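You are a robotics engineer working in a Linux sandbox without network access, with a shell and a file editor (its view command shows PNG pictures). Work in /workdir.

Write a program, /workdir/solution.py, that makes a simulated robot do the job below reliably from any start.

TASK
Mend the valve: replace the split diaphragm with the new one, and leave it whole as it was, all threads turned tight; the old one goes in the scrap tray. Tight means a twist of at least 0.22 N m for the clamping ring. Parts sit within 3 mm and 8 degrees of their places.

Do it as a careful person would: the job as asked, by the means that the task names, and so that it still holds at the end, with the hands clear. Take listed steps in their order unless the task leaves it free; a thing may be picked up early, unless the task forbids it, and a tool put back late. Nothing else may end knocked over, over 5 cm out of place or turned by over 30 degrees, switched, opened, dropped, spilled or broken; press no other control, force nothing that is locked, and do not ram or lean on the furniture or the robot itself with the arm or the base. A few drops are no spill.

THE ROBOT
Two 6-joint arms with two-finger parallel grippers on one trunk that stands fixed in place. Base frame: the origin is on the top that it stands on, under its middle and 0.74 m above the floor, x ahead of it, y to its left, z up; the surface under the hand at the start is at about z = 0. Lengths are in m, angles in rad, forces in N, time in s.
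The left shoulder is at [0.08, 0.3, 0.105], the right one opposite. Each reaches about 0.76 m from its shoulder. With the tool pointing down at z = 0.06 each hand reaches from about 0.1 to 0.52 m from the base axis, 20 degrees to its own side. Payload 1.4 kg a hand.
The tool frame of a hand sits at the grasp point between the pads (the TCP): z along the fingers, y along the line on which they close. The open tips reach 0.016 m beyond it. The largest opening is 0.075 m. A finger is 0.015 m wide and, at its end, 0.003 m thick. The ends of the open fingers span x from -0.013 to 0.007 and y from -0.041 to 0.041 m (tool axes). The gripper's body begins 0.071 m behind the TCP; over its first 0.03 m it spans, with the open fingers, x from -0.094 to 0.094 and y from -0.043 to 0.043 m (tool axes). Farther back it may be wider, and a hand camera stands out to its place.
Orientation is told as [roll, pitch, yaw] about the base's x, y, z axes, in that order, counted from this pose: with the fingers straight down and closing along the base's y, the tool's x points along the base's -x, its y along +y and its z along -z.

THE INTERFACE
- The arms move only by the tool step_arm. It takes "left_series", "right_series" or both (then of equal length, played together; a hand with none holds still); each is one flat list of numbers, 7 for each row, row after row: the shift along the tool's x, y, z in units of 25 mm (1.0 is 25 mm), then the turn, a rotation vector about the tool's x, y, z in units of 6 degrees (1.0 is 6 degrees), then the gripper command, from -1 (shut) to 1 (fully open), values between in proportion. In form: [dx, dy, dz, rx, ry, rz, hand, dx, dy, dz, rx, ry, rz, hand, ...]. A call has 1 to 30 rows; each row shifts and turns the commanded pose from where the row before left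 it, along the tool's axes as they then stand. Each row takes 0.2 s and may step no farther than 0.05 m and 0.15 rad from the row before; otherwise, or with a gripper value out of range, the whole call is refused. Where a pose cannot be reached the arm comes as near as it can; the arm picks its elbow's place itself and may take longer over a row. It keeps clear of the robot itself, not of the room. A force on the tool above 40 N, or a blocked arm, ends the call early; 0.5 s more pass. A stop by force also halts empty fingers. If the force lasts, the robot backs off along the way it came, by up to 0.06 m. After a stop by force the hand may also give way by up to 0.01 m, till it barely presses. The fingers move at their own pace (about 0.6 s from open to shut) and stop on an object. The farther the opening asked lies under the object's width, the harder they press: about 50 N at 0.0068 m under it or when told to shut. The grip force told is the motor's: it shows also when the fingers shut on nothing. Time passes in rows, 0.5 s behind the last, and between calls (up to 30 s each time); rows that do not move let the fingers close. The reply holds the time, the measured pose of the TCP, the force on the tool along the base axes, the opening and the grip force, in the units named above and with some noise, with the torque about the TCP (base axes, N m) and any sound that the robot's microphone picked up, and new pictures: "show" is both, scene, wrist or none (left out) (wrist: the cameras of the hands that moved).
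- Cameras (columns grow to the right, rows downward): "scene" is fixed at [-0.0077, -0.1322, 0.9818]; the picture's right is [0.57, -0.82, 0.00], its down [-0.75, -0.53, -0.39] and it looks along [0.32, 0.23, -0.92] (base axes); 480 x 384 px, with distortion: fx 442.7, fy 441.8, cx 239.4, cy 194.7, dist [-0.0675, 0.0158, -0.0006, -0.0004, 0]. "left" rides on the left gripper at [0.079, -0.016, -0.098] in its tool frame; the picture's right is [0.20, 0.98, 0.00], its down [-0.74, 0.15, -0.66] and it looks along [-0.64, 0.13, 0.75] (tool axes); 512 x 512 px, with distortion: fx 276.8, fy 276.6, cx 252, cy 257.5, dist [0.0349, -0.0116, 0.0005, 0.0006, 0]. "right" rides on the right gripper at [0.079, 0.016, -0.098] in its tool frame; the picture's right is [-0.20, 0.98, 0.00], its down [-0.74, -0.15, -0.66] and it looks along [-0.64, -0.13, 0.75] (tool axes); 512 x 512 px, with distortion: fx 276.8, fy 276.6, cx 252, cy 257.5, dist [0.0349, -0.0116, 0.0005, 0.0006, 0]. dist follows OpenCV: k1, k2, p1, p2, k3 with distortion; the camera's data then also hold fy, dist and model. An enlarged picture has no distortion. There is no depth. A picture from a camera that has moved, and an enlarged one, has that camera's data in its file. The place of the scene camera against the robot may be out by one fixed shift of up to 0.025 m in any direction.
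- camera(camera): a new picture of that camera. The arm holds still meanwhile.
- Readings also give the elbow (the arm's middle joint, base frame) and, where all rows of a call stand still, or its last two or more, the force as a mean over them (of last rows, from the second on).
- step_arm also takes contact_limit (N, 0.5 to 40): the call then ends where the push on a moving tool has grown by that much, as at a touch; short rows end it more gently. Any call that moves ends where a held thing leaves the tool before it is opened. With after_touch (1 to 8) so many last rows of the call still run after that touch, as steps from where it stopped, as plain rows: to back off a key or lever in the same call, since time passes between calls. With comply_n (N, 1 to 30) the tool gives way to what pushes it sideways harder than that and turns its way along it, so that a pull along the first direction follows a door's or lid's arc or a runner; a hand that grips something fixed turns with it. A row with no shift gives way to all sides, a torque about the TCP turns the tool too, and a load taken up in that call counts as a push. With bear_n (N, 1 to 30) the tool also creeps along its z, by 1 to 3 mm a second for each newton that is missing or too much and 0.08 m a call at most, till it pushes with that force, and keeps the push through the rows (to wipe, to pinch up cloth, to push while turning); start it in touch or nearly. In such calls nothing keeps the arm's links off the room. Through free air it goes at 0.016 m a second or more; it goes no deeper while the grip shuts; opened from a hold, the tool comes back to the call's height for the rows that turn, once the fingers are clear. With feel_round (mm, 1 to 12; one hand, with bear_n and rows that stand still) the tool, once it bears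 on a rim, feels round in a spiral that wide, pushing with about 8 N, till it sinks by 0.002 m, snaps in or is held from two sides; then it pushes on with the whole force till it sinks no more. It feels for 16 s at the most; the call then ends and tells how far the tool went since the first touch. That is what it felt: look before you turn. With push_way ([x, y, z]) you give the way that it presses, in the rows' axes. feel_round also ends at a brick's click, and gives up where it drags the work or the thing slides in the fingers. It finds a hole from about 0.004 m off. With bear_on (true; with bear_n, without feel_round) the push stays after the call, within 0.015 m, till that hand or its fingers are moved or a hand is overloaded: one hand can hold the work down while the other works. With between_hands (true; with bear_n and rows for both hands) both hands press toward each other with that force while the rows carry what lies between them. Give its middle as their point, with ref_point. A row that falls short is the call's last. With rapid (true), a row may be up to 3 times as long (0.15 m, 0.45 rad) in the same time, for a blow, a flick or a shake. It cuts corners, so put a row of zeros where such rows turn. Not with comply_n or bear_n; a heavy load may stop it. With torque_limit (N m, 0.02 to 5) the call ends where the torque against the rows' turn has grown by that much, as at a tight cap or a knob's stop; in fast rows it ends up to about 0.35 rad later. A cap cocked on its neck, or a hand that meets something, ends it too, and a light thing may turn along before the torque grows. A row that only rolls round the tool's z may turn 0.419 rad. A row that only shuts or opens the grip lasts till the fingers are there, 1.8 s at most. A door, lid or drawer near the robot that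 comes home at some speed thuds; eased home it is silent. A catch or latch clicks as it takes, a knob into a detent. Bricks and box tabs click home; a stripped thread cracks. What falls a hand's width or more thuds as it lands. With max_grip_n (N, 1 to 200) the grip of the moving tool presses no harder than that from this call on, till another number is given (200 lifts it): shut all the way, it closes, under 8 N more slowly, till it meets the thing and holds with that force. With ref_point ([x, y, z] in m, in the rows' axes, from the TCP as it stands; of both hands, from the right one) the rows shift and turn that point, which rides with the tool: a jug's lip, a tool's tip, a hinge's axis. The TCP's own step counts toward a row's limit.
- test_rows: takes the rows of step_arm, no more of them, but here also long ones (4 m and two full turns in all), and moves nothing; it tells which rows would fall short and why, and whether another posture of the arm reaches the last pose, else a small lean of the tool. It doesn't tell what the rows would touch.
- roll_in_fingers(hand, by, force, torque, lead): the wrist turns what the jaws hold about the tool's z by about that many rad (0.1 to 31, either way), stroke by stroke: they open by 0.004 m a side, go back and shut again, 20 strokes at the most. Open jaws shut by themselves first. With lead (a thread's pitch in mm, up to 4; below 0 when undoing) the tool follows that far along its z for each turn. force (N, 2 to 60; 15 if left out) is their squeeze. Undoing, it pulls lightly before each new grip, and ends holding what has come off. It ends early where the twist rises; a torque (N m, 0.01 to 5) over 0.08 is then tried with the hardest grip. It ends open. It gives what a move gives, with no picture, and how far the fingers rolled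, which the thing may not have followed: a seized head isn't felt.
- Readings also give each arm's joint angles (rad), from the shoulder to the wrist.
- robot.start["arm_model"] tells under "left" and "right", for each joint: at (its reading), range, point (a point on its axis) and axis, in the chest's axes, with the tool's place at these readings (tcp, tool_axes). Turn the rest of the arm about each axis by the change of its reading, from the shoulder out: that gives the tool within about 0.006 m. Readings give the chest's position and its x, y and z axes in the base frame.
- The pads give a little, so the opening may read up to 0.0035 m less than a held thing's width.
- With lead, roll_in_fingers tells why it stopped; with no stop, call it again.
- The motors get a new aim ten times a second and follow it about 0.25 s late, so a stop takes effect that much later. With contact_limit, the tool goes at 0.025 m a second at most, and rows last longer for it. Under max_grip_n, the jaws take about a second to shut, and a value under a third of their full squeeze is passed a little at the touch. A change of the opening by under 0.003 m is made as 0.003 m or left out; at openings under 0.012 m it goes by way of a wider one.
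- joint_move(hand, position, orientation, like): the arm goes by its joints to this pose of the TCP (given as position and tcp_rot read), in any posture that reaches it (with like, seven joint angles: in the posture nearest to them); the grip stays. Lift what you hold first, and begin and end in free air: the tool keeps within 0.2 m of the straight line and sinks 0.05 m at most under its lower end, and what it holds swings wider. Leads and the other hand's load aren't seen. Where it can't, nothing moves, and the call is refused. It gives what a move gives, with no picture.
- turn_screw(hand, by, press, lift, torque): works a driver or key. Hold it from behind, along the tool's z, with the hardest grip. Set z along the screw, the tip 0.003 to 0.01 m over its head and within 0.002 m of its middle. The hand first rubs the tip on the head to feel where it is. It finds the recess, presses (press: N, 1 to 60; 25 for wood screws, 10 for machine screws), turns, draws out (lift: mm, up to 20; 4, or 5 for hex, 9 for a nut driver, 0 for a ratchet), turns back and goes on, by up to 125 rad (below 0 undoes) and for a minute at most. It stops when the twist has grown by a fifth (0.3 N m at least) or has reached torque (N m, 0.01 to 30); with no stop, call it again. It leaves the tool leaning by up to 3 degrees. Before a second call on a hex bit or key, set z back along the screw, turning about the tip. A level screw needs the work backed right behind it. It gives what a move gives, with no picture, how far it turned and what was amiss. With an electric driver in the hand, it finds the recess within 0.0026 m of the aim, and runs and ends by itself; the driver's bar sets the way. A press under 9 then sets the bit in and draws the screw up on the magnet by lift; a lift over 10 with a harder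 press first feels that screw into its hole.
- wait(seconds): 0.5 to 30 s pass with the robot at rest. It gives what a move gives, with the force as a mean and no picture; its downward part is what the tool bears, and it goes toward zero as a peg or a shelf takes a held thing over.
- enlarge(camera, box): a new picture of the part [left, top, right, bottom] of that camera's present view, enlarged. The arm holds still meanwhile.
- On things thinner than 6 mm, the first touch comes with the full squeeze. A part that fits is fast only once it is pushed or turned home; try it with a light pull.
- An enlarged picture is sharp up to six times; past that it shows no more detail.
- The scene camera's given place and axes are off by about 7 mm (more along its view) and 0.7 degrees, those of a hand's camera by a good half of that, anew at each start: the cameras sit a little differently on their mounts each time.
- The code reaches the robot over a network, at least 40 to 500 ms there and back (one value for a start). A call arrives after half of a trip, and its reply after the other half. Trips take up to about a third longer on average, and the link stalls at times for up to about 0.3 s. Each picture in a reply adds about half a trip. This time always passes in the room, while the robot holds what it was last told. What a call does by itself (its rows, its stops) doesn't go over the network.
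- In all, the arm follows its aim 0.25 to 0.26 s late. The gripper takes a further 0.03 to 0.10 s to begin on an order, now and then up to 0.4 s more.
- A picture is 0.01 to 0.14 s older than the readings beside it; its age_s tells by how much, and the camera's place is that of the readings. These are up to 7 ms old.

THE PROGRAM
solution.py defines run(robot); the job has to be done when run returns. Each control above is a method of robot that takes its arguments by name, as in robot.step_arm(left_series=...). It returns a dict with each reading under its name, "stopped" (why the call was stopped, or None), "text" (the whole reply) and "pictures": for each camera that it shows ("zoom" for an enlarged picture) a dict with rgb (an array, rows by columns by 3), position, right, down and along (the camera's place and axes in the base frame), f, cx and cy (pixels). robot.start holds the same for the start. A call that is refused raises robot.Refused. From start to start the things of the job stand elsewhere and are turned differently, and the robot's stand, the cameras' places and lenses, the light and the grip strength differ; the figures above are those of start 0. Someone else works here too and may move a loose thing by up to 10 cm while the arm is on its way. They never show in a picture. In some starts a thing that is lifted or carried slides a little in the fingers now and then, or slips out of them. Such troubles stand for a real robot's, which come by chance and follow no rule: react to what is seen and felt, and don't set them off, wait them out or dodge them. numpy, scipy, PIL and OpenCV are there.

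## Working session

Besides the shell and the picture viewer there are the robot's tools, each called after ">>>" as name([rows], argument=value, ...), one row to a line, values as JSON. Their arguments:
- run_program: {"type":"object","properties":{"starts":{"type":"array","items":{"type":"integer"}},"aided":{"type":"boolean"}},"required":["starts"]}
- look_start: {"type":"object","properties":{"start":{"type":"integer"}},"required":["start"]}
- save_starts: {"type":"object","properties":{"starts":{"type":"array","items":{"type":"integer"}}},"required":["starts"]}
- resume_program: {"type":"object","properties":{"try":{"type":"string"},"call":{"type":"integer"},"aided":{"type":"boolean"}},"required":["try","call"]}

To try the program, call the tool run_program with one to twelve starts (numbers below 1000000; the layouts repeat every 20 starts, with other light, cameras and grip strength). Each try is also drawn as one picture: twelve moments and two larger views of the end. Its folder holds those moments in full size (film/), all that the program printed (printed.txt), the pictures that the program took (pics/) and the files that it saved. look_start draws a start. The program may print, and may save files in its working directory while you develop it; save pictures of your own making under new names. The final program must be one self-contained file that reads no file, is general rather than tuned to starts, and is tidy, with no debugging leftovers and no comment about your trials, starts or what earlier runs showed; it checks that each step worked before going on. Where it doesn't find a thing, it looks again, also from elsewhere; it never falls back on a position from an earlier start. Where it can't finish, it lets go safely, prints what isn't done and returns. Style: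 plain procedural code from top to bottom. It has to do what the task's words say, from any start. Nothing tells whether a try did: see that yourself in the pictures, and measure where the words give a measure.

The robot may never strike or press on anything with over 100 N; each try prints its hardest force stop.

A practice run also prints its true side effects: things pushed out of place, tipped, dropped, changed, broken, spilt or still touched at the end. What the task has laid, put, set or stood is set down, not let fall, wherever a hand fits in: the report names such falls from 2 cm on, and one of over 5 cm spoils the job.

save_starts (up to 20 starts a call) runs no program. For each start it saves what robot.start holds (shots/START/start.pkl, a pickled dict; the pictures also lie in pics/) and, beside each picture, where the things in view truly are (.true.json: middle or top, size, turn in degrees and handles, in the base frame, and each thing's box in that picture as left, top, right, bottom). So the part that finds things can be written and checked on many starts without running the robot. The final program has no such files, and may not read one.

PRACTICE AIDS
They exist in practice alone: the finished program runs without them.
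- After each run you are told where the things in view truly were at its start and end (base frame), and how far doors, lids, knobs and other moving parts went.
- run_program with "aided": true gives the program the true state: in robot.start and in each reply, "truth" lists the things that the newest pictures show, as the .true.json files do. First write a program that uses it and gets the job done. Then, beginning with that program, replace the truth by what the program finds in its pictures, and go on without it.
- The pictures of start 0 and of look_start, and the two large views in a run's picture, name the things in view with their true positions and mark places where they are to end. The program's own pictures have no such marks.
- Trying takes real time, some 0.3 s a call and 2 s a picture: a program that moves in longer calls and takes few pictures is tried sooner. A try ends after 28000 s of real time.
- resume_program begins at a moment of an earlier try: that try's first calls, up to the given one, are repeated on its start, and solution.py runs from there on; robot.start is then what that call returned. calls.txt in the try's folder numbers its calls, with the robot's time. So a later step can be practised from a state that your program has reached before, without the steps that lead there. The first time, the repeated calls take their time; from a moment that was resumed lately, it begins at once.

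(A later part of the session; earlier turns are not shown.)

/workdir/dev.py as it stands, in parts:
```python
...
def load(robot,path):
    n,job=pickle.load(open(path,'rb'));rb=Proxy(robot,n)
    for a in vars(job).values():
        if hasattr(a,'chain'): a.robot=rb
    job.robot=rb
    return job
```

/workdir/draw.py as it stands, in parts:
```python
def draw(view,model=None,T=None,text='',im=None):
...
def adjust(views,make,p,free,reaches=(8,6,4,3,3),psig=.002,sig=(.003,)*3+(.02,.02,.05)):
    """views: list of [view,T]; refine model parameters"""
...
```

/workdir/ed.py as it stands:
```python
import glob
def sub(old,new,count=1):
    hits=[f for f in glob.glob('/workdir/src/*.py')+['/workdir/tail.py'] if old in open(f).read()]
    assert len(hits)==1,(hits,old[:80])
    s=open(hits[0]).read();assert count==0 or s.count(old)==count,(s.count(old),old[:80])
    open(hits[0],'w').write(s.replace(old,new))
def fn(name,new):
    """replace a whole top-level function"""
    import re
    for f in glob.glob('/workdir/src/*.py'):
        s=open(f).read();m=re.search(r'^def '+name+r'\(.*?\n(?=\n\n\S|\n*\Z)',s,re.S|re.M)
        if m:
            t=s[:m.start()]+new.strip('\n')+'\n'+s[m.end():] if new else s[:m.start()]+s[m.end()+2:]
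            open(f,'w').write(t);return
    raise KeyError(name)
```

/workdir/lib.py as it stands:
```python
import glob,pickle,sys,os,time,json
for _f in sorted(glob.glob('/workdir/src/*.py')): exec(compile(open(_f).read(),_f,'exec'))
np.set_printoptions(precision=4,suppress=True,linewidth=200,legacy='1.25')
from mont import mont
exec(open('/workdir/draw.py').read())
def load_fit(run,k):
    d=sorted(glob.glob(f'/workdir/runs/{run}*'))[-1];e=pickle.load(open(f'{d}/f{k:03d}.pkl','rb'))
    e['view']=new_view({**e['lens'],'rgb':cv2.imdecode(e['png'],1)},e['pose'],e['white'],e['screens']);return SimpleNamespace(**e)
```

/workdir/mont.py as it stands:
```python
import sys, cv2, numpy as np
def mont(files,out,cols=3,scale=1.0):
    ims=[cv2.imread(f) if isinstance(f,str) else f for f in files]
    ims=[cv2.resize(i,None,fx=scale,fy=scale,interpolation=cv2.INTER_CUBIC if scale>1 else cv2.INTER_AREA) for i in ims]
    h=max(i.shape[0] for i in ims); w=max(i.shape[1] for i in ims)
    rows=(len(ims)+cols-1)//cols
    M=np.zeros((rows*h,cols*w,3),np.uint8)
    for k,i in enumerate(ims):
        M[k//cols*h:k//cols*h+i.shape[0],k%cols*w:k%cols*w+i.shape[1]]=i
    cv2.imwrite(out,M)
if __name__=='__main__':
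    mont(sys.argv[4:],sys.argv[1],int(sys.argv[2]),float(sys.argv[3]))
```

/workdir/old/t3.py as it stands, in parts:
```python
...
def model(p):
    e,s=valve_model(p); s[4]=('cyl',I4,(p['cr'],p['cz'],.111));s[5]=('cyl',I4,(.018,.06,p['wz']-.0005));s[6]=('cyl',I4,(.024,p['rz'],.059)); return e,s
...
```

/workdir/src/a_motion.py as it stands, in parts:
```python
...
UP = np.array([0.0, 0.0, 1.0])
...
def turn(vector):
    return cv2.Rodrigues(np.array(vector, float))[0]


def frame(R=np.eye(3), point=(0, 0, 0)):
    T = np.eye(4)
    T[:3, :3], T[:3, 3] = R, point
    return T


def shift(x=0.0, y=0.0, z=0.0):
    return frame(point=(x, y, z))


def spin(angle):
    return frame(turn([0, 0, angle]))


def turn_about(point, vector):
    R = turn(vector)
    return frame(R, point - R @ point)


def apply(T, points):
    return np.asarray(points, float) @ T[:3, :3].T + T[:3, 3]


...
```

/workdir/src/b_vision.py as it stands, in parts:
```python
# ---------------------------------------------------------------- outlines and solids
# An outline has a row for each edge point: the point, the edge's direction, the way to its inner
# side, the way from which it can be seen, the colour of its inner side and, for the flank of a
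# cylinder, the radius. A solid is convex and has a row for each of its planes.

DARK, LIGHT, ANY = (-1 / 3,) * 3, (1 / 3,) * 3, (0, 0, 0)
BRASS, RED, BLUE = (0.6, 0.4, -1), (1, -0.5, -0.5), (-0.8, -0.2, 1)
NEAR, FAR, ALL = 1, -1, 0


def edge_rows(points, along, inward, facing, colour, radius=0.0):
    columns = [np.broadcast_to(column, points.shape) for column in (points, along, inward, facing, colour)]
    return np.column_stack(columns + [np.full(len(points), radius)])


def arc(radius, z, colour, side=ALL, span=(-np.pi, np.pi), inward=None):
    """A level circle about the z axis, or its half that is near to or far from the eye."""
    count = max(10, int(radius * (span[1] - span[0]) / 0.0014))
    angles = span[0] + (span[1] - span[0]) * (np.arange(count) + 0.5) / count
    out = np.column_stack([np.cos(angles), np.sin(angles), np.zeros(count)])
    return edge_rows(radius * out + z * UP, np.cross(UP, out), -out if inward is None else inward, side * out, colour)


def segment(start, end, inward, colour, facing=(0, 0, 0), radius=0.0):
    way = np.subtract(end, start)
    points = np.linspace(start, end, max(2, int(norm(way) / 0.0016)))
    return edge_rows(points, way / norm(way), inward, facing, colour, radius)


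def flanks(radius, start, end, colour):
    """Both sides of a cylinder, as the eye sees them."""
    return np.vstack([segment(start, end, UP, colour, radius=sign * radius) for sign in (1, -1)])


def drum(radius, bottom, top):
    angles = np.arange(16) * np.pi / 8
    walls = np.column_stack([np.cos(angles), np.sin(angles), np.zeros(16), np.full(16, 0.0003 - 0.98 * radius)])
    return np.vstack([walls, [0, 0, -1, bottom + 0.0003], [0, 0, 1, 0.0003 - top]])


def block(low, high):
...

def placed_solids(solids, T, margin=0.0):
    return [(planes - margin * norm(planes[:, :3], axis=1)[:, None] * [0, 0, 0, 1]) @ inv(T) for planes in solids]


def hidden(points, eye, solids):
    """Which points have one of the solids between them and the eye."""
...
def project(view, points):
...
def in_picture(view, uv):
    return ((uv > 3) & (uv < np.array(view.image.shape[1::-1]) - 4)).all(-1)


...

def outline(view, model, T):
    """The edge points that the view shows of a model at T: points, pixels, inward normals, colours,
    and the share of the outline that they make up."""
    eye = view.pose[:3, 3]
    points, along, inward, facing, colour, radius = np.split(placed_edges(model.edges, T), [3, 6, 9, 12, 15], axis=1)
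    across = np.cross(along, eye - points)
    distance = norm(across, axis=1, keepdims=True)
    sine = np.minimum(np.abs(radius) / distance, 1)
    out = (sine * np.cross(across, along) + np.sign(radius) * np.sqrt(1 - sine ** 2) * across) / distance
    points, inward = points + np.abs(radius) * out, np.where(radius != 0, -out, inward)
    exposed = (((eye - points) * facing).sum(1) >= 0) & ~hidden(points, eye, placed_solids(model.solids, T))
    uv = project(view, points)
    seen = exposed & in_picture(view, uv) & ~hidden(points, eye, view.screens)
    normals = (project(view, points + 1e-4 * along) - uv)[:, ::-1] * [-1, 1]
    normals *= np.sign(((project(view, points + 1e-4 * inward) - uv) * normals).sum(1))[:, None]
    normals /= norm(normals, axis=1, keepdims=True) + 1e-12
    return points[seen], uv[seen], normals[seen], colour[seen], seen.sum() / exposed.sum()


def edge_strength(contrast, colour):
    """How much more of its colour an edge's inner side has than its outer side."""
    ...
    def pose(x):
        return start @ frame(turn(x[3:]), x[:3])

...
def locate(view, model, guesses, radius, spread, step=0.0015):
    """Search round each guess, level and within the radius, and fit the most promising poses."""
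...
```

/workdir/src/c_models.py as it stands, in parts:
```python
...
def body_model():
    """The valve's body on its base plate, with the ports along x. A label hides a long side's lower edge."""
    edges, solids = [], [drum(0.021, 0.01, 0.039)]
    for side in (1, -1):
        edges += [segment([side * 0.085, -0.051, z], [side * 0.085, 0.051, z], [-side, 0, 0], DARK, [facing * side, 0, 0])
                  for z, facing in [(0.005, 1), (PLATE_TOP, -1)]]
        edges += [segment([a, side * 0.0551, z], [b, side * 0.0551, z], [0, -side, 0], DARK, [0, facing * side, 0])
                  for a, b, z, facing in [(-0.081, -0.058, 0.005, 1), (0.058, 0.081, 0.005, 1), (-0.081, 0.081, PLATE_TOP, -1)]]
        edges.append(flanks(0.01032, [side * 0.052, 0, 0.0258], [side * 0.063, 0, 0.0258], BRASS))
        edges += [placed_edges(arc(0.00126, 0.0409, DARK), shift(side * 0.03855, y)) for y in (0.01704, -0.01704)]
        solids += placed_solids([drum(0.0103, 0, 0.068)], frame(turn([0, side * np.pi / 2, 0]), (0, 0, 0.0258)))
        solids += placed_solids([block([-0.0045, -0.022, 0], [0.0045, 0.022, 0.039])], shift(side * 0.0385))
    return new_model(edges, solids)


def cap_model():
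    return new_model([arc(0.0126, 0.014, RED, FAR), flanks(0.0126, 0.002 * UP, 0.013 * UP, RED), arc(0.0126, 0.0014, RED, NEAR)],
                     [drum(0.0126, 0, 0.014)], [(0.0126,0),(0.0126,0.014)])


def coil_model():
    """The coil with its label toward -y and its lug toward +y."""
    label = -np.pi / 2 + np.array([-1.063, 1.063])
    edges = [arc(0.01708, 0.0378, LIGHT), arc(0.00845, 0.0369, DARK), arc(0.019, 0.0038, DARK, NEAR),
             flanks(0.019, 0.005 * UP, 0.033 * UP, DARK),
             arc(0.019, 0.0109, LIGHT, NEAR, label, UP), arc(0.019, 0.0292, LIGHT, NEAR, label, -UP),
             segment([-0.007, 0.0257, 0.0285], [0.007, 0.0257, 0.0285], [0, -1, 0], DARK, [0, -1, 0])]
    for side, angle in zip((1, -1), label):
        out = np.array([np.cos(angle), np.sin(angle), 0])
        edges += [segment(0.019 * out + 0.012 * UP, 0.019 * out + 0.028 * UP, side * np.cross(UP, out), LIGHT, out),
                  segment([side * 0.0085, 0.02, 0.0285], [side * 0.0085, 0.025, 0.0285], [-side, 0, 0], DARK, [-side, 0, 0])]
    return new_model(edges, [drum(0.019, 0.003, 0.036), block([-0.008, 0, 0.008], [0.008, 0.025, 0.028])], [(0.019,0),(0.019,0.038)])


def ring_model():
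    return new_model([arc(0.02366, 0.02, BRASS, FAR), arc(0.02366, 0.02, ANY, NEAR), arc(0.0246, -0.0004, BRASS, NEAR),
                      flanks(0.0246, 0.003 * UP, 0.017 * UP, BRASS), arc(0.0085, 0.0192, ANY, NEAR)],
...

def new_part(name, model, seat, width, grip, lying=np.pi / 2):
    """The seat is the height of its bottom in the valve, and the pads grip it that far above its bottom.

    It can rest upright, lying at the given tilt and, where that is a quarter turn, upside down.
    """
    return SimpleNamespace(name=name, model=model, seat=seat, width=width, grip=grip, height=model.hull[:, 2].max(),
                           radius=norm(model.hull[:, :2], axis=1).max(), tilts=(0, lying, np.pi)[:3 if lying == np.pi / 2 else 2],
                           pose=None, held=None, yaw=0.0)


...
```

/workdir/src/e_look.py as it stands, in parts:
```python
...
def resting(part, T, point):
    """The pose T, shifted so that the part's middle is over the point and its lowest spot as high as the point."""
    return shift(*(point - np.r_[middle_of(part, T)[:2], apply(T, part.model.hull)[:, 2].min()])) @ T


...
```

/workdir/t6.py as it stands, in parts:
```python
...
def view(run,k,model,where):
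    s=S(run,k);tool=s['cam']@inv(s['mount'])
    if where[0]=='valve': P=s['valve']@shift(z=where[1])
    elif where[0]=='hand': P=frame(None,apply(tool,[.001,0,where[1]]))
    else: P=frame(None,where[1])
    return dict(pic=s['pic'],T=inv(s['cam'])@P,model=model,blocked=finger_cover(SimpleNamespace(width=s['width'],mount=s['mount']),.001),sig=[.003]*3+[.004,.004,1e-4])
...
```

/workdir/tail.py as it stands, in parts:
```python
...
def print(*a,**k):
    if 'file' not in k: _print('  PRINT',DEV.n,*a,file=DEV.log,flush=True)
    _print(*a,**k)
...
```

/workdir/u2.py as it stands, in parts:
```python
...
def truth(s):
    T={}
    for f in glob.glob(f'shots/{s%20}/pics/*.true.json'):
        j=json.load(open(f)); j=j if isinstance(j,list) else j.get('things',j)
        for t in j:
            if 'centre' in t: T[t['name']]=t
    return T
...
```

View /workdir/v/a.png

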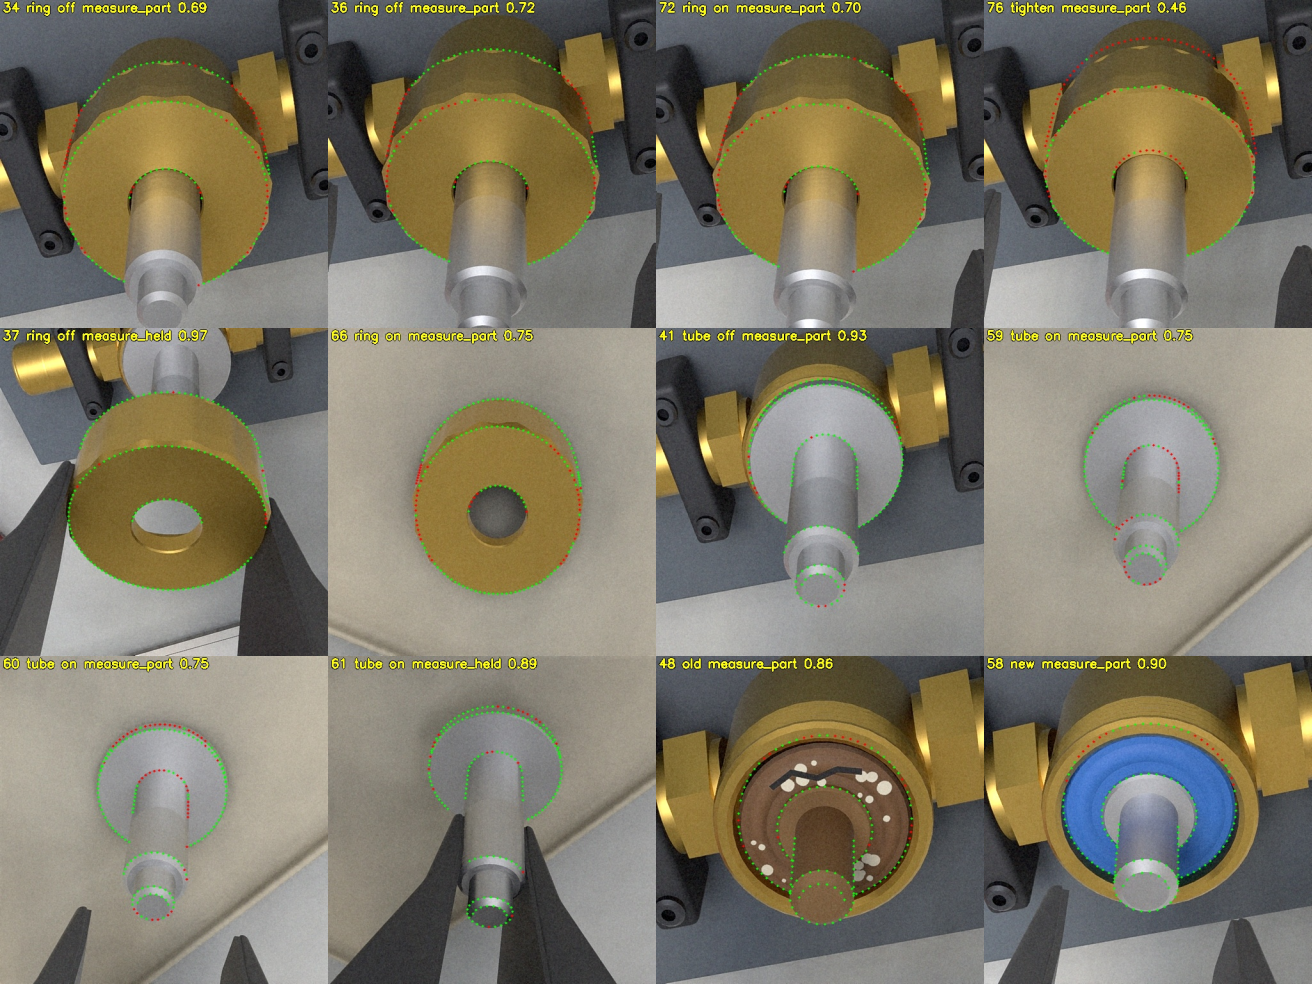

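```bash
cd /workdir && cat > py <<'EOF'
#!/bin/bash
cd /workdir; PYTHONPATH=/workdir:$PYTHONPATH python "$@"
EOF
chmod +x py; cp -r src src_033; cat > /tmp/a.py <<'EOF'
from lib import *
rows=pickle.load(open('/tmp/idx.pkl','rb'))
ims=[]
for run,k in [('033',41),('033',46),('033',49),('033',50),('027_start2',24),('027_start2',34),('027_start2',36),('033',44)]:
    e=load_fit(run,k);ims.append(draw(e.view,None,None,str(k)))
cv2.imwrite('v/a.png',cv2.resize(np.vstack([np.hstack(ims[:4]),np.hstack(ims[4:])]),None,fx=.8,fy=.8,interpolation=cv2.INTER_AREA))
print(e.truth['solenoid coil'])
EOF
./py /tmp/a.py
```

```text
{'name': 'solenoid coil', 'centre': [0.292, 0.533, 0.019], 'size': [0.038, 0.045, 0.037], 'yaw': -122.0, 'tilt': 180, 'foot_top_z': [0.0, 0.037]}
```

View /workdir/v/a.png

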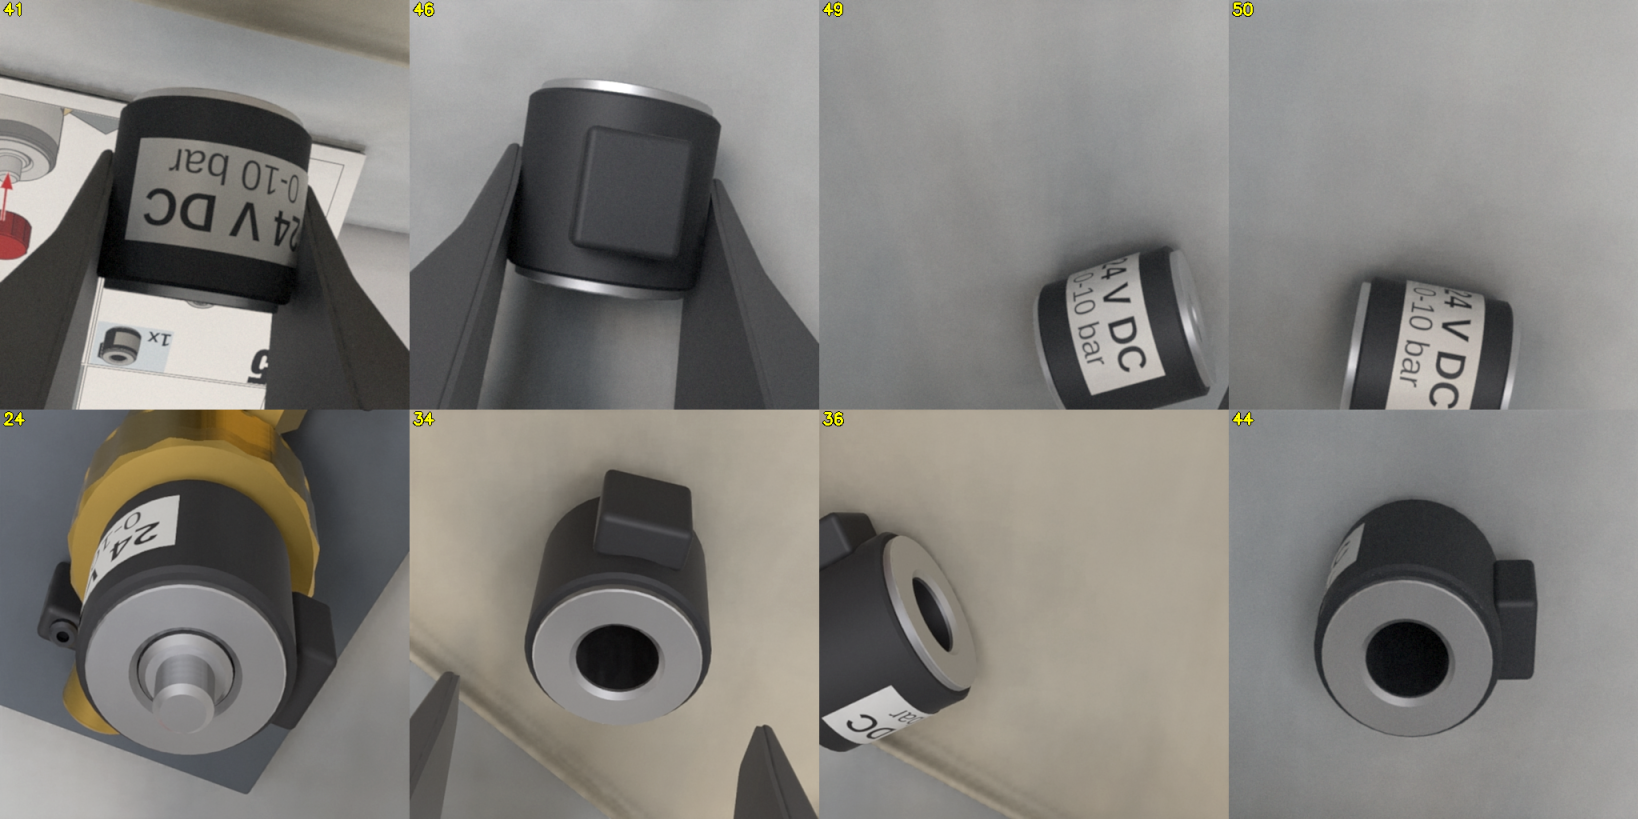

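```bash
cd /workdir && cat > /tmp/a.py <<'EOF'
from lib import *
for run,k in [('032',81),('033',65),('024',70)]:
  try:
    e=load_fit(run,k)
    for n,t in e.truth.items(): print(run,t)
  except Exception as x: print(x)
EOF
./py /tmp/a.py | cut -c1-220
```

```text
032 {'name': 'returned valve body', 'centre': [0.198, 0.054, 0.024], 'size': [0.17, 0.11, 0.048], 'yaw': -145.0, 'tilt': 0, 'foot_top_z': [0.0, 0.048]}
032 {'name': 'core tube', 'centre': [0.197, 0.492, 0.012], 'size': [0.039, 0.039, 0.058], 'yaw': -121.0, 'tilt': 104, 'foot_top_z': [-0.021, 0.046]}
032 {'name': 'solenoid coil', 'centre': [0.294, 0.267, 0.024], 'size': [0.038, 0.045, 0.037], 'yaw': -101.0, 'tilt': 0, 'foot_top_z': [0.005, 0.042]}
032 {'name': 'clamping ring', 'centre': [0.298, 0.534, 0.025], 'size': [0.05, 0.05, 0.02], 'yaw': -135.0, 'tilt': 97, 'foot_top_z': [-0.007, 0.057]}
032 {'name': 'coil cap', 'centre': [0.111, 0.531, 0.007], 'size': [0.026, 0.026, 0.014], 'yaw': -77.0, 'tilt': 0, 'foot_top_z': [0.0, 0.014]}
032 {'name': 'split diaphragm', 'centre': [0.282, -0.125, 0.018], 'size': [0.033, 0.033, 0.028], 'yaw': -147.0, 'tilt': 0, 'foot_top_z': [0.004, 0.032]}
032 {'name': 'scrap tray', 'centre': [0.306, -0.139, 0.014], 'size': [0.13, 0.11, 0.028], 'yaw': -61.0, 'tilt': 0, 'foot_top_z': [0.0, 0.028]}
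032 {'name': 'solenoid valve leaflet', 'centre': [0.603, 0.131, 0.133], 'size': [0.42, 0.193, 0.265], 'yaw': -94.0, 'tilt': 0, 'foot_top_z': [0.0, 0.265]}
032 {'name': 'valve repair tray', 'centre': [0.298, 0.293, 0.006], 'size': [0.24, 0.21, 0.011], 'yaw': -94.0, 'tilt': 0, 'foot_top_z': [0.0, 0.011]}
032 {'name': 'new diaphragm', 'centre': [0.166, 0.605, 0.01], 'size': [0.033, 0.033, 0.028], 'yaw': 90.0, 'tilt': 115, 'foot_top_z': [-0.016, 0.037]}
033 {'name': 'returned valve body', 'centre': [0.198, 0.054, 0.024], 'size': [0.17, 0.11, 0.048], 'yaw': -145.0, 'tilt': 0, 'foot_top_z': [0.0, 0.048]}
033 {'name': 'core tube', 'centre': [0.233, 0.33, 0.034], 'size': [0.039, 0.039, 0.058], 'yaw': -66.0, 'tilt': 0, 'foot_top_z': [0.005, 0.063]}
033 {'name': 'solenoid coil', 'centre': [0.257, 0.613, 0.018], 'size': [0.038, 0.045, 0.037], 'yaw': 57.0, 'tilt': 90, 'foot_top_z': [-0.009, 0.044]}
033 {'name': 'clamping ring', 'centre': [0.314, 0.324, 0.015], 'size': [0.05, 0.05, 0.02], 'yaw': -43.0, 'tilt': 0, 'foot_top_z': [0.005, 0.025]}
033 {'name': 'coil cap', 'centre': [0.137, 0.521, 0.013], 'size': [0.026, 0.026, 0.014], 'yaw': -115.0, 'tilt': 84, 'foot_top_z': [-0.005, 0.03]}
033 {'name': 'split diaphragm', 'centre': [0.282, -0.125, 0.018], 'size': [0.033, 0.033, 0.028], 'yaw': -147.0, 'tilt': 0, 'foot_top_z': [0.004, 0.032]}
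033 {'name': 'scrap tray', 'centre': [0.306, -0.139, 0.014], 'size': [0.13, 0.11, 0.028], 'yaw': -61.0, 'tilt': 0, 'foot_top_z': [0.0, 0.028]}
033 {'name': 'solenoid valve leaflet', 'centre': [0.603, 0.131, 0.133], 'size': [0.42, 0.193, 0.265], 'yaw': -94.0, 'tilt': 0, 'foot_top_z': [0.0, 0.265]}
033 {'name': 'valve repair tray', 'centre': [0.298, 0.293, 0.006], 'size': [0.24, 0.21, 0.011], 'yaw': -94.0, 'tilt': 0, 'foot_top_z': [0.0, 0.011]}
024 {'name': 'returned valve body', 'centre': [0.198, 0.054, 0.024], 'size': [0.17, 0.11, 0.048], 'yaw': -145.0, 'tilt': 0, 'foot_top_z': [0.0, 0.048]}
024 {'name': 'core tube', 'centre': [0.198, 0.055, 0.077], 'size': [0.039, 0.039, 0.058], 'yaw': -141.0, 'tilt': 0, 'foot_top_z': [0.048, 0.106]}
024 {'name': 'solenoid coil', 'centre': [0.2, 0.052, 0.137], 'size': [0.038, 0.045, 0.037], 'yaw': -145.0, 'tilt': 1, 'foot_top_z': [0.118, 0.156]}
024 {'name': 'clamping ring', 'centre': [0.198, 0.054, 0.049], 'size': [0.05, 0.05, 0.02], 'yaw': -109.0, 'tilt': 0, 'foot_top_z': [0.039, 0.059]}
024 {'name': 'scrap tray', 'centre': [0.306, -0.139, 0.014], 'size': [0.13, 0.11, 0.028], 'yaw': -61.0, 'tilt': 0, 'foot_top_z': [0.0, 0.028]}
024 {'name': 'valve repair tray', 'centre': [0.298, 0.293, 0.006], 'size': [0.24, 0.21, 0.011], 'yaw': -94.0, 'tilt': 0, 'foot_top_z': [0.0, 0.011]}
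024 {'name': 'solenoid valve leaflet', 'centre': [0.603, 0.131, 0.133], 'size': [0.42, 0.193, 0.265], 'yaw': -94.0, 'tilt': 0, 'foot_top_z': [0.0, 0.265]}
024 {'name': 'coil cap', 'centre': [0.241, 0.278, 0.012], 'size': [0.026, 0.026, 0.014], 'yaw': -91.0, 'tilt': 0, 'foot_top_z': [0.005, 0.019]}
024 {'name': 'split diaphragm', 'centre': [0.282, -0.124, 0.018], 'size': [0.033, 0.033, 0.028], 'yaw': -147.0, 'tilt': 0, 'foot_top_z': [0.004, 0.032]}
```

```bash
cd /workdir && cat > /tmp/e.py <<'EOF'
from ed import *
s=open('src/b_vision.py').read()
a=s.index('# ---------------------------------------------------------------- outlines and solids');b=s.index('def placed_solids')
s=s[:a]+'''# ---------------------------------------------------------------- outlines and solids
# An outline has a row for each edge point: the point, the edge's direction, the way to its inner
# side, two ways that both have to face the eye, the colour of its inner side and, for the flank
# of a cylinder, the radius. A solid is convex and has a row for each of its planes. A profile
# lists the radii and heights of the corners of a convex turned piece, from the bottom up.

DARK, BRASS, RED, BLUE, ANY = (-1 / 3,) * 3, (0.6, 0.4, -1), (1, -0.5, -0.5), (-0.8, -0.2, 1), (0, 0, 0)


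def edge_rows(points, along, inward, facing, colour, radius=0.0):
    columns = [np.broadcast_to(column, points.shape) for column in (points, along, inward, facing[0], facing[-1], colour)]
    return np.column_stack(columns + [np.full(len(points), radius)])


def spokes(count):
    angles = np.arange(count) * 2 * np.pi / count
    return np.column_stack([np.cos(angles), np.sin(angles), np.zeros(count)])


def circle(radius, z, colour, *facing, inward=(-1, 0)):
    """A circle about the z axis. Its ways are given by their outward and upward parts."""
    out = spokes(max(10, int(2 * np.pi * radius / 0.0014)))
    points, inward, *facing = (outward * out + upward * UP for outward, upward in [(radius, z), inward, *facing])
    return edge_rows(points, np.cross(UP, out), inward, facing, colour)


def segment(start, end, inward, colour, facing=(0, 0, 0), radius=0.0):
    way = np.subtract(end, start)
    points = np.linspace(start, end, max(2, int(norm(way) / 0.0016)))
    return edge_rows(points, way / norm(way), inward, [facing], colour, radius)


def flanks(radius, start, end, colour):
    """Both sides of a cylinder, as the eye sees them."""
    return np.vstack([segment(start, end, UP, colour, radius=sign * radius) for sign in (1, -1)])


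def faces(profile):
    """The outward normals of a profile's faces, with its flat bottom and top."""
    ways = np.diff([(0, profile[0][1]), *profile, (0, profile[-1][1])], axis=0)
    return ways[:, ::-1] * [1, -1] / norm(ways, axis=1)[:, None]


def silhouette(profile, colour):
    """The edges at which a turned piece stands out against what is behind it."""
    normals, edges = faces(profile), []
    for (radius, z), lower, upper in zip(profile, normals, normals[1:]):
        edges += [circle(radius, z, colour, lower, -upper, inward=lower[::-1] * [1, -1]),
                  circle(radius, z, colour, upper, -lower, inward=upper[::-1] * [-1, 1])]
    for (radius, bottom), (other, top) in zip(profile, profile[1:]):
        edges += [flanks(radius, (bottom + 0.001) * UP, (top - 0.001) * UP, colour)] * (radius == other)
    return np.vstack(edges)


def drum(profile):
    """A solid that lies just inside a turned piece."""
    return np.unique([[*(outward * out + upward * UP), 0.0003 - 0.98 * outward * radius - upward * z]
                      for (outward, upward), (radius, z) in zip(faces(profile), [profile[0], *profile]) for out in spokes(16)], axis=0)


def block(low, high):
    return np.vstack([np.column_stack([-np.eye(3), low]), np.column_stack([np.eye(3), np.negative(high)])])


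def new_model(edges, solids, hull=None):
    return SimpleNamespace(edges=np.vstack(edges), solids=solids, hull=hull)


def turned_model(pieces, creases):
    """The model of a part that is made of turned pieces, each a profile with its colour, and has more edges on its faces."""
    hull = np.vstack([radius * spokes(24) + z * UP for profile, _ in pieces for radius, z in profile])
    return new_model([silhouette(*piece) for piece in pieces] + creases, [drum(profile) for profile, _ in pieces], hull)


def placed_edges(edges, T):
    directions = edges[:, 3:15].reshape(-1, 4, 3) @ T[:3, :3].T
    return np.column_stack([apply(T, edges[:, :3]), directions.reshape(-1, 12), edges[:, 15:]])


'''+s[b:]
open('src/b_vision.py','w').write(s)
fn('outline','''
def outline(view, model, T):
    """The edge points that the view shows of a model at T: points, pixels, inward normals, colours,
    and the share of the outline that they make up."""
    eye, edges = view.pose[:3, 3], placed_edges(model.edges, T)
    facing = (edges[:, 9:15].reshape(-1, 2, 3) * (eye - edges[:, None, :3])).sum(2).min(1) >= 0
    points, along, inward, _, colour, radius = np.split(edges[facing], [3, 6, 9, 15, 18], axis=1)
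    across = np.cross(along, eye - points)
    distance = norm(across, axis=1, keepdims=True)
    sine = np.minimum(np.abs(radius) / distance, 1)
    out = (sine * np.cross(across, along) + np.sign(radius) * np.sqrt(1 - sine ** 2) * across) / distance
    points, inward = points + np.abs(radius) * out, np.where(radius != 0, -out, inward)
    exposed = ~hidden(points, eye, placed_solids(model.solids, T))
    uv = project(view, points)
    seen = exposed & in_picture(view, uv) & ~hidden(points, eye, view.screens)
    normals = (project(view, points + 1e-4 * along) - uv)[:, ::-1] * [-1, 1]
    normals *= np.sign(((project(view, points + 1e-4 * inward) - uv) * normals).sum(1))[:, None]
    normals /= norm(normals, axis=1, keepdims=True) + 1e-12
    return points[seen], uv[seen], normals[seen], colour[seen], seen.sum() / exposed.sum()
''')
sub("[drum(0.021, 0.01, 0.039)]","[drum([(0.021, 0.01), (0.021, 0.039)])]")
sub("arc(0.00126, 0.0409, DARK)","circle(0.00126, 0.0409, DARK, (0, 1))")
sub("drum(0.0103, 0, 0.068)","drum([(0.0103, 0), (0.0103, 0.068)])")
s=open('src/c_models.py').read()
a=s.index('def cap_model');b=s.index('def new_part')
s=s[:a]+'''def cap_model():
    return turned_model([([(0.012, 0), (0.0126, 0.0006), (0.0126, 0.0134), (0.012, 0.014)], RED)], [circle(0.0055, 0, ANY, (0, -1))])


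def coil_model():
    return turned_model([([(0.017, 0), (0.017, 0.037)], ANY)],[])


def ring_model():
    return cap_model()


def tube_model():
    return cap_model()


def diaphragm_model(colour):
    return cap_model()


'''+s[b:]
open('src/c_models.py','w').write(s)
EOF
./py /tmp/e.py
cat > tune.py <<'EOF'
from lib import *
U,D,O=(0,1),(0,-1),(1,0)
def cap(p):
    q=SimpleNamespace(**p)
    return turned_model([([(q.r-q.c0,0),(q.r,q.c0),(q.r,.014-q.c1),(q.r-q.c1,.014)],RED)],[circle(q.h,0,ANY,D)])
def ring(p):
    q=SimpleNamespace(**p)
    return turned_model([([(q.r-q.c0,0),(q.r,q.c0),(q.r,.02-q.c1),(q.r-q.c1,.02)],BRASS)],[circle(q.h,0,ANY,D),circle(q.t,.02,ANY,U),circle(q.r-q.c1,.02,ANY,U,(1,1))])
def coil(p):
    q=SimpleNamespace(**p);H=.037
    return turned_model([([(q.w,0),(q.w,H)],ANY),([(q.r-q.c,q.z),(q.r,q.z+q.c),(q.r,H-q.z-q.c),(q.r-q.c,H-q.z)],DARK)],
      [circle(q.w,q.zz,DARK,D,O,inward=U),circle(q.w,H-q.zz,DARK,U,O,inward=D),circle(q.b,q.bz,DARK,D),circle(q.b,H-q.bz,DARK,U)])
def tube(p):
    q=SimpleNamespace(**p)
    return turned_model([([(q.r,q.z0),(q.r,q.t)],ANY),([(q.s,q.t),(q.s,q.z-q.c),(q.s-q.c,q.z)],ANY),([(q.u,q.z),(q.u,.058-q.d),(q.u-q.d,.058)],ANY)],
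      [circle(q.r,q.t,ANY,U,O),circle(q.s,q.z-q.c,ANY,O,(1,1)),circle(q.u,.058-q.d,ANY,O,(1,1)),circle(q.u-q.d,.058,ANY,U,(1,1)),circle(q.h,0,ANY,D),circle(q.r,q.z0,ANY,D,O)])
def dia(p,colour=BLUE):
    q=SimpleNamespace(**p)
    return turned_model([([(q.r,q.z0),(q.r,q.t)],colour),([(q.w,q.t),(q.w,q.wz)],ANY),([(q.s,q.wz),(q.s,.028-q.c),(q.s-q.c,.028)],ANY)],
      [circle(q.s,.028-q.c,ANY,O,(1,1)),circle(q.s-q.c,.028,ANY,U,(1,1)),circle(q.w,q.wz,ANY,U,O)])
P=dict(cap=dict(r=.0126,c0=.0008,c1=.0006,h=.0055),ring=dict(r=.0246,c0=.0005,c1=.001,h=.021,t=.0087),
 coil=dict(w=.017,r=.019,c=.0012,z=.002,zz=.001,b=.0085,bz=.001),tube=dict(r=.0195,z0=.0003,t=.003,s=.008,z=.048,c=.001,u=.005,d=.0013,h=.007),
 dia=dict(r=.0165,z0=.0002,t=.0027,w=.009,wz=.0045,s=.0055,c=.0015))
MAKE=dict(cap=cap,ring=ring,coil=coil,tube=tube,dia=dia)
TILTS=dict(cap=(0,np.pi/2,np.pi),ring=(0,np.pi/2,np.pi),coil=(0,np.pi/2),tube=(0,1.82),dia=(0,2.0))
def part_of(e):
    s=e.stage
    if e.by.startswith(('measure_valve','calib','find_valve','spot')): return None
    for key,n in [('cap','cap'),('coil','coil'),('ring','ring'),('tighten','ring'),('tube','tube'),('new','dia'),('old','old')]:
        if key in s: return n
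def poses(name,m,point):
    part=SimpleNamespace(model=m,height=m.hull[:,2].max())
    return [resting(part,spin(y)@frame(turn([t,0,0])),point) for t in TILTS[name] for y in (np.arange(24)*np.pi/12 if 0<t<3 else [0])]
def all_fits():
    for d in sorted(glob.glob('runs/0[2-9]*')):
        for f in sorted(glob.glob(d+'/f*.pkl')):
            if 'stage' in pickle.load(open(f,'rb')): yield os.path.basename(d),int(f[-7:-4])
EOF
cat > /tmp/a.py <<'EOF'
from tune import *
ims=[];out={}
for run,k,name in [('032',k,'ring') for k in range(55,62)]+[('032',k,'tube') for k in range(65,72)]+[('032',k,'dia') for k in range(75,82)]+[('033',k,'cap') for k in range(59,66)]+[('033',k,'coil') for k in range(47,54)]:
    e=load_fit(run,k);m=MAKE[name](P[name]);e.view.screens=[]
    c=e.truth[dict(ring='clamping ring',tube='core tube',dia='new diaphragm',cap='coil cap',coil='solenoid coil')[name]]['centre']
    t=time.time();T,s=locate(e.view,m,poses(name,m,np.array([c[0],c[1],0])),0.012,[.004]*3+[.05]*3)
    print(run,k,name,round(s,2),T[:3,2].round(2),(T[:3,3]*1000).round(),round(time.time()-t,2));out[run,k]=(name,T)
    ims.append(cv2.resize(draw(e.view,m,T,f'{k} {s:.2f}'),None,fx=.42,fy=.42,interpolation=cv2.INTER_AREA))
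cv2.imwrite('v/a.png',np.vstack([np.hstack(ims[i:i+7]) for i in range(0,35,7)]))
pickle.dump(out,open('/tmp/lying.pkl','wb'))
EOF
./py /tmp/a.py
```

```text
032 55 ring 0.65 [ 0.7  -0.71 -0.03] [289. 546.  23.] 0.39
032 56 ring 0.7 [ 0.7  -0.71 -0.03] [287. 549.  27.] 0.37
032 57 ring 0.68 [-0.7   0.71  0.02] [301. 534.  26.] 0.34
032 58 ring 0.9 [-0.71  0.7   0.06] [301. 534.  25.] 0.36
032 59 ring 0.92 [ 0.7  -0.71 -0.04] [288. 547.  27.] 0.36
032 60 ring 0.9 [ 0.7  -0.71 -0.04] [288. 546.  26.] 0.38
032 61 ring 0.88 [ 0.7  -0.71 -0.03] [289. 546.  26.] 0.36
032 65 tube 0.74 [ 0.74 -0.61 -0.28] [178. 517.  22.] 0.39
032 66 tube 0.6 [ 0.74 -0.61 -0.27] [177. 517.  22.] 0.39
032 67 tube 0.63 [ 0.74 -0.62 -0.27] [177. 517.  22.] 0.39
032 68 tube 0.7 [ 0.74 -0.63 -0.24] [178. 517.  21.] 0.39
032 69 tube 0.59 [ 0.74 -0.61 -0.28] [179. 514.  23.] 0.39
032 70 tube 0.76 [ 0.74 -0.62 -0.26] [179. 516.  20.] 0.38
032 71 tube 0.71 [ 0.75 -0.61 -0.26] [179. 516.  20.] 0.4
032 75 dia 0.99 [ 0.76 -0.47 -0.45] [157. 616.  18.] 0.25
032 76 dia 0.99 [ 0.76 -0.46 -0.46] [156. 617.  18.] 0.23
032 77 dia 0.98 [ 0.76 -0.45 -0.47] [156. 617.  18.] 0.24
032 78 dia 0.95 [ 0.75 -0.44 -0.49] [156. 617.  18.] 0.26
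032 79 dia 0.9 [ 0.78 -0.49 -0.4 ] [155. 617.  16.] 0.27
032 80 dia 0.88 [ 0.79 -0.47 -0.4 ] [155. 616.  16.] 0.27
032 81 dia 0.59 [ 0.81 -0.46 -0.37] [156. 615.  14.] 0.26
033 59 cap 0.82 [-0.94  0.35 -0.05] [144. 524.  16.] 0.16
033 60 cap 0.98 [-0.92  0.38 -0.05] [143. 524.  16.] 0.16
033 61 cap 0.89 [ 0.93 -0.37  0.07] [131. 529.  15.] 0.16
033 62 cap 0.72 [-0.96  0.29  0.06] [144. 528.  12.] 0.15
033 63 cap 0.86 [ 0.94 -0.34  0.06] [132. 527.  16.] 0.15
033 64 cap 0.9 [ 0.95 -0.32  0.07] [133. 528.  15.] 0.15
033 65 cap 0.94 [ 0.94 -0.34  0.06] [133. 528.  15.] 0.16
033 47 coil 0.71 [-0.85  0.53  0.06] [272. 608.  19.] 0.2
033 48 coil 0.74 [ 0.86 -0.51 -0.06] [240. 628.  21.] 0.23
033 49 coil 0.71 [ 0.86 -0.51 -0.07] [241. 629.  20.] 0.29
033 50 coil 0.78 [ 0.83 -0.55  0.01] [241. 630.  16.] 0.25
033 51 coil 0.8 [-0.84  0.55  0.01] [271. 608.  19.] 0.27
033 52 coil 0.84 [-0.84  0.54  0.01] [272. 607.  19.] 0.21
033 53 coil 0.77 [-0.85  0.53  0.01] [273. 607.  19.] 0.18
```

View /workdir/v/a.png

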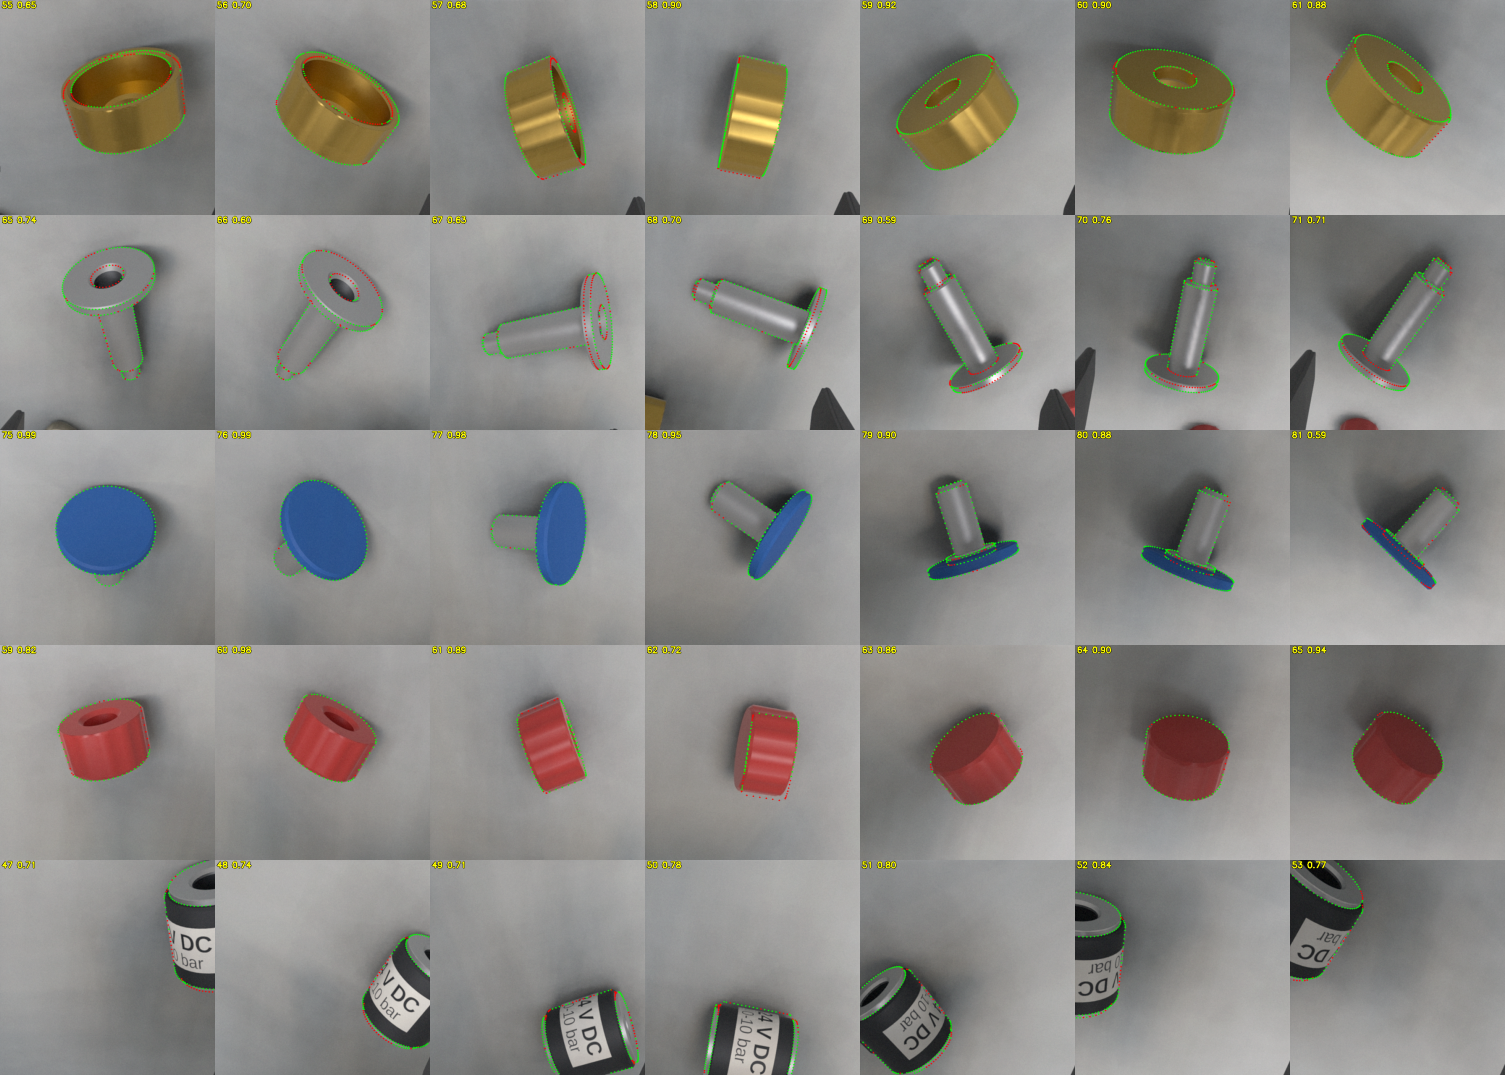

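```bash
cd /workdir && cat > /tmp/a.py <<'EOF'
from tune import *
lying=pickle.load(open('/tmp/lying.pkl','rb'))
def flip(T,h): return T@turn_about(h/2*UP,[np.pi,0,0])
for key in [('032',57),('032',58)]: lying[key]=('ring',flip(lying[key][1],.02))
for key in [('033',59),('033',60),('033',62)]: lying[key]=('cap',flip(lying[key][1],.014))
V={n:[] for n in MAKE};S=[.004]*3+[.05]*3
for (run,k),(n,T) in lying.items():
    e=load_fit(run,k);e.view.screens=[];V[n].append([e.view,T,run,k])
for run,k in all_fits():
    e=load_fit(run,k);n=part_of(e)
    if n in V and (e.by=='keep' and e.stage.endswith(('held','down')) and not(run[:3]=='032' and n=='coil') or e.share>.55 and e.by.startswith('measure') and run[:3] in('023','024','027')):
        m=MAKE[n](P[n]);T,s=locate(e.view,m,[shift(z=z)@e.T for z in (-.003,0,.003)],.004,S)
        if s>.5: V[n].append([e.view,T,run,k])
for n in V:
    vs=[v[:2] for v in V[n]];print(n,len(vs))
    P[n]=adjust(vs,MAKE[n],P[n],list(P[n]),reaches=(6,4,3,3),psig=.001,sig=(.003,)*3+(.04,)*3)
    for a,b in zip(V[n],vs): a[1]=b[1]
pickle.dump((P,{n:[v[1:] for v in V[n]] for n in V}),open('/tmp/tuned.pkl','wb'))
EOF
time ./py /tmp/a.py
```

```text
cap 45Traceback (most recent call last):
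  File "/tmp/a.py", line 16, in <module>
    P[n]=adjust(vs,MAKE[n],P[n],list(P[n]),reaches=(6,4,3,3),psig=.001,sig=(.003,)*3+(.04,)*3)
         ~~~~~~^^^^^^^^^^^^^^^^^^^^^^^^^^^^^^^^^^^^^^^^^^^^^^^^^^^^^^^^^^^^^^^^^^^^^^^^^^^^^^^
  File "<string>", line 15, in adjust
  File "/workdir/tune.py", line 5, in cap
    return turned_model([([(q.r-q.c0,0),(q.r,q.c0),(q.r,.014-q.c1),(q.r-q.c1,.014)],RED)],[circle(q.h,0,ANY,D)])
  File "/workdir/src/b_vision.py", line 72, in turned_model
    return new_model([silhouette(*piece) for piece in pieces] + creases, [drum(profile) for profile, _ in pieces], hull)
                      ~~~~~~~~~~^^^^^^^^
  File "/workdir/src/b_vision.py", line 51, in silhouette
    edges += [flanks(radius, (bottom + 0.001) * UP, (top - 0.001) * UP, colour)] * (radius == other)
             ~~~~~~~~~~~~~~~~~~~~~~~~~~~~~~~~~~~~~~~~~~~~~~~~~~~~~~~~~~~~~~~~~~~~^~~~~~~~~~~~~~~~~~~
TypeError: can't multiply sequence by non-int of type 'numpy.bool'

real	0m25.534s
user	0m22.825s
sys	0m1.504s
```

```bash
cd /workdir && cat > /tmp/e.py <<'EOF'
from ed import *
sub('''    for (radius, bottom), (other, top) in zip(profile, profile[1:]):
        edges += [flanks(radius, (bottom + 0.001) * UP, (top - 0.001) * UP, colour)] * (radius == other)
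    return np.vstack(edges)''','''    walls = [flanks(radius, (bottom + 0.001) * UP, (top - 0.001) * UP, colour)
             for (radius, bottom), (other, top) in zip(profile, profile[1:]) if radius == other and top - bottom > 0.004]
    return np.vstack(edges + walls)''')
EOF
./py /tmp/e.py; time ./py /tmp/a.py
```

```text
cap 45
inl 0.85 {'r': (12.75, 0.03), 'c0': (0.72, 0.05), 'c1': (1.34, 0.06), 'h': (6.28, 0.05)}
ring 59
inl 0.82 {'r': (24.54, 0.03), 'c0': (0.19, 0.03), 'c1': (0.82, 0.01), 'h': (22.07, 0.04), 't': (8.94, 0.01)}
coil 65
inl 0.81 {'w': (17.27, 0.02), 'r': (19.23, 0.02), 'c': (0.57, 0.03), 'z': (1.92, 0.02), 'zz': (-0.08, 0.04), 'b': (8.5, 1.0), 'bz': (1.0, 1.0)}
tube 48
inl 0.87 {'r': (19.43, 0.02), 'z0': (0.46, 0.03), 't': (3.51, 0.03), 's': (8.0, 0.01), 'z': (48.39, 0.02), 'c': (1.2, 0.02), 'u': (5.01, 0.01), 'd': (1.23, 0.01), 'h': (8.08, 0.03)}
dia 33
inl 0.86 {'r': (16.42, 0.05), 'z0': (0.35, 0.09), 't': (3.86, 0.08), 'w': (9.07, 0.03), 'wz': (4.91, 0.08), 's': (5.59, 0.02), 'c': (1.53, 0.01)}
real	0m41.863s
user	0m45.741s
sys	0m0.831s
```

```bash
cd /workdir && python - <<'EOF'
s=open('tune.py').read()
a=s.index('def coil(p)');b=s.index('def tube(p)')
s=s[:a]+'''def coil(p):
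    q=SimpleNamespace(**p);H=.037
    m=turned_model([([(q.w,q.zz),(q.w,H-q.zz)],ANY),([(q.r-q.c,q.z),(q.r,q.z+q.c),(q.r,H-q.z-q.c),(q.r-q.c,H-q.z)],DARK)],
      [circle(q.v,q.vz,DARK,D,O,inward=U),circle(q.v,H-q.vz,DARK,U,O,inward=D),circle(q.b,q.bz,DARK,D),circle(q.b,H-q.bz,DARK,U)])
    m.solids=m.solids[1:];return m
'''+s[b:]
s=s.replace("coil=dict(w=.017,r=.019,c=.0012,z=.002,zz=.001,b=.0085,bz=.001)","coil=dict(w=.017,r=.019,c=.0012,z=.002,zz=.0003,b=.0085,bz=.001,v=.0172,vz=.0015)")
open('tune.py','w').write(s)
EOF
cat > /tmp/b.py <<'EOF'
from tune import *
P2,V=pickle.load(open('/tmp/tuned.pkl','rb'));P2['coil']=P['coil']
vs=[]
for T,run,k in V['coil']:
    e=load_fit(run,k)
    if e.by=='keep' and not e.stage.endswith(('held','down')): e.view.screens=[]
    vs.append([e.view,T])
P2['coil']=adjust(vs,coil,P['coil'],list(P['coil']),reaches=(6,4,3,3,3),psig=.001,sig=(.003,)*3+(.04,)*3)
V['coil']=[[v[1],*o[1:]] for v,o in zip(vs,V['coil'])]
pickle.dump((P2,V),open('/tmp/tuned.pkl','wb'))
ims=[]
for n in V:
    for i in np.linspace(0,len(V[n])-1,5).astype(int)+np.array([2,0,0,0,0]):
        T,run,k=V[n][i];e=load_fit(run,k)
        if e.by=='keep' and not e.stage.endswith(('held','down')): e.view.screens=[]
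        ims.append(cv2.resize(draw(e.view,MAKE[n](P2[n]),T,f'{run} {k}'),None,fx=.58,fy=.58,interpolation=cv2.INTER_AREA))
cv2.imwrite('v/a.png',np.vstack([np.hstack(ims[i:i+5]) for i in range(0,25,5)]))
EOF
./py /tmp/b.py
```

```text
inl 0.8 {'w': (17.25, 0.02), 'r': (19.24, 0.02), 'c': (0.63, 0.03), 'z': (1.87, 0.03), 'zz': (-0.06, 0.03), 'b': (8.55, 0.01), 'bz': (0.89, 0.03), 'v': (17.2, 0.02), 'vz': (1.73, 0.04)}
```

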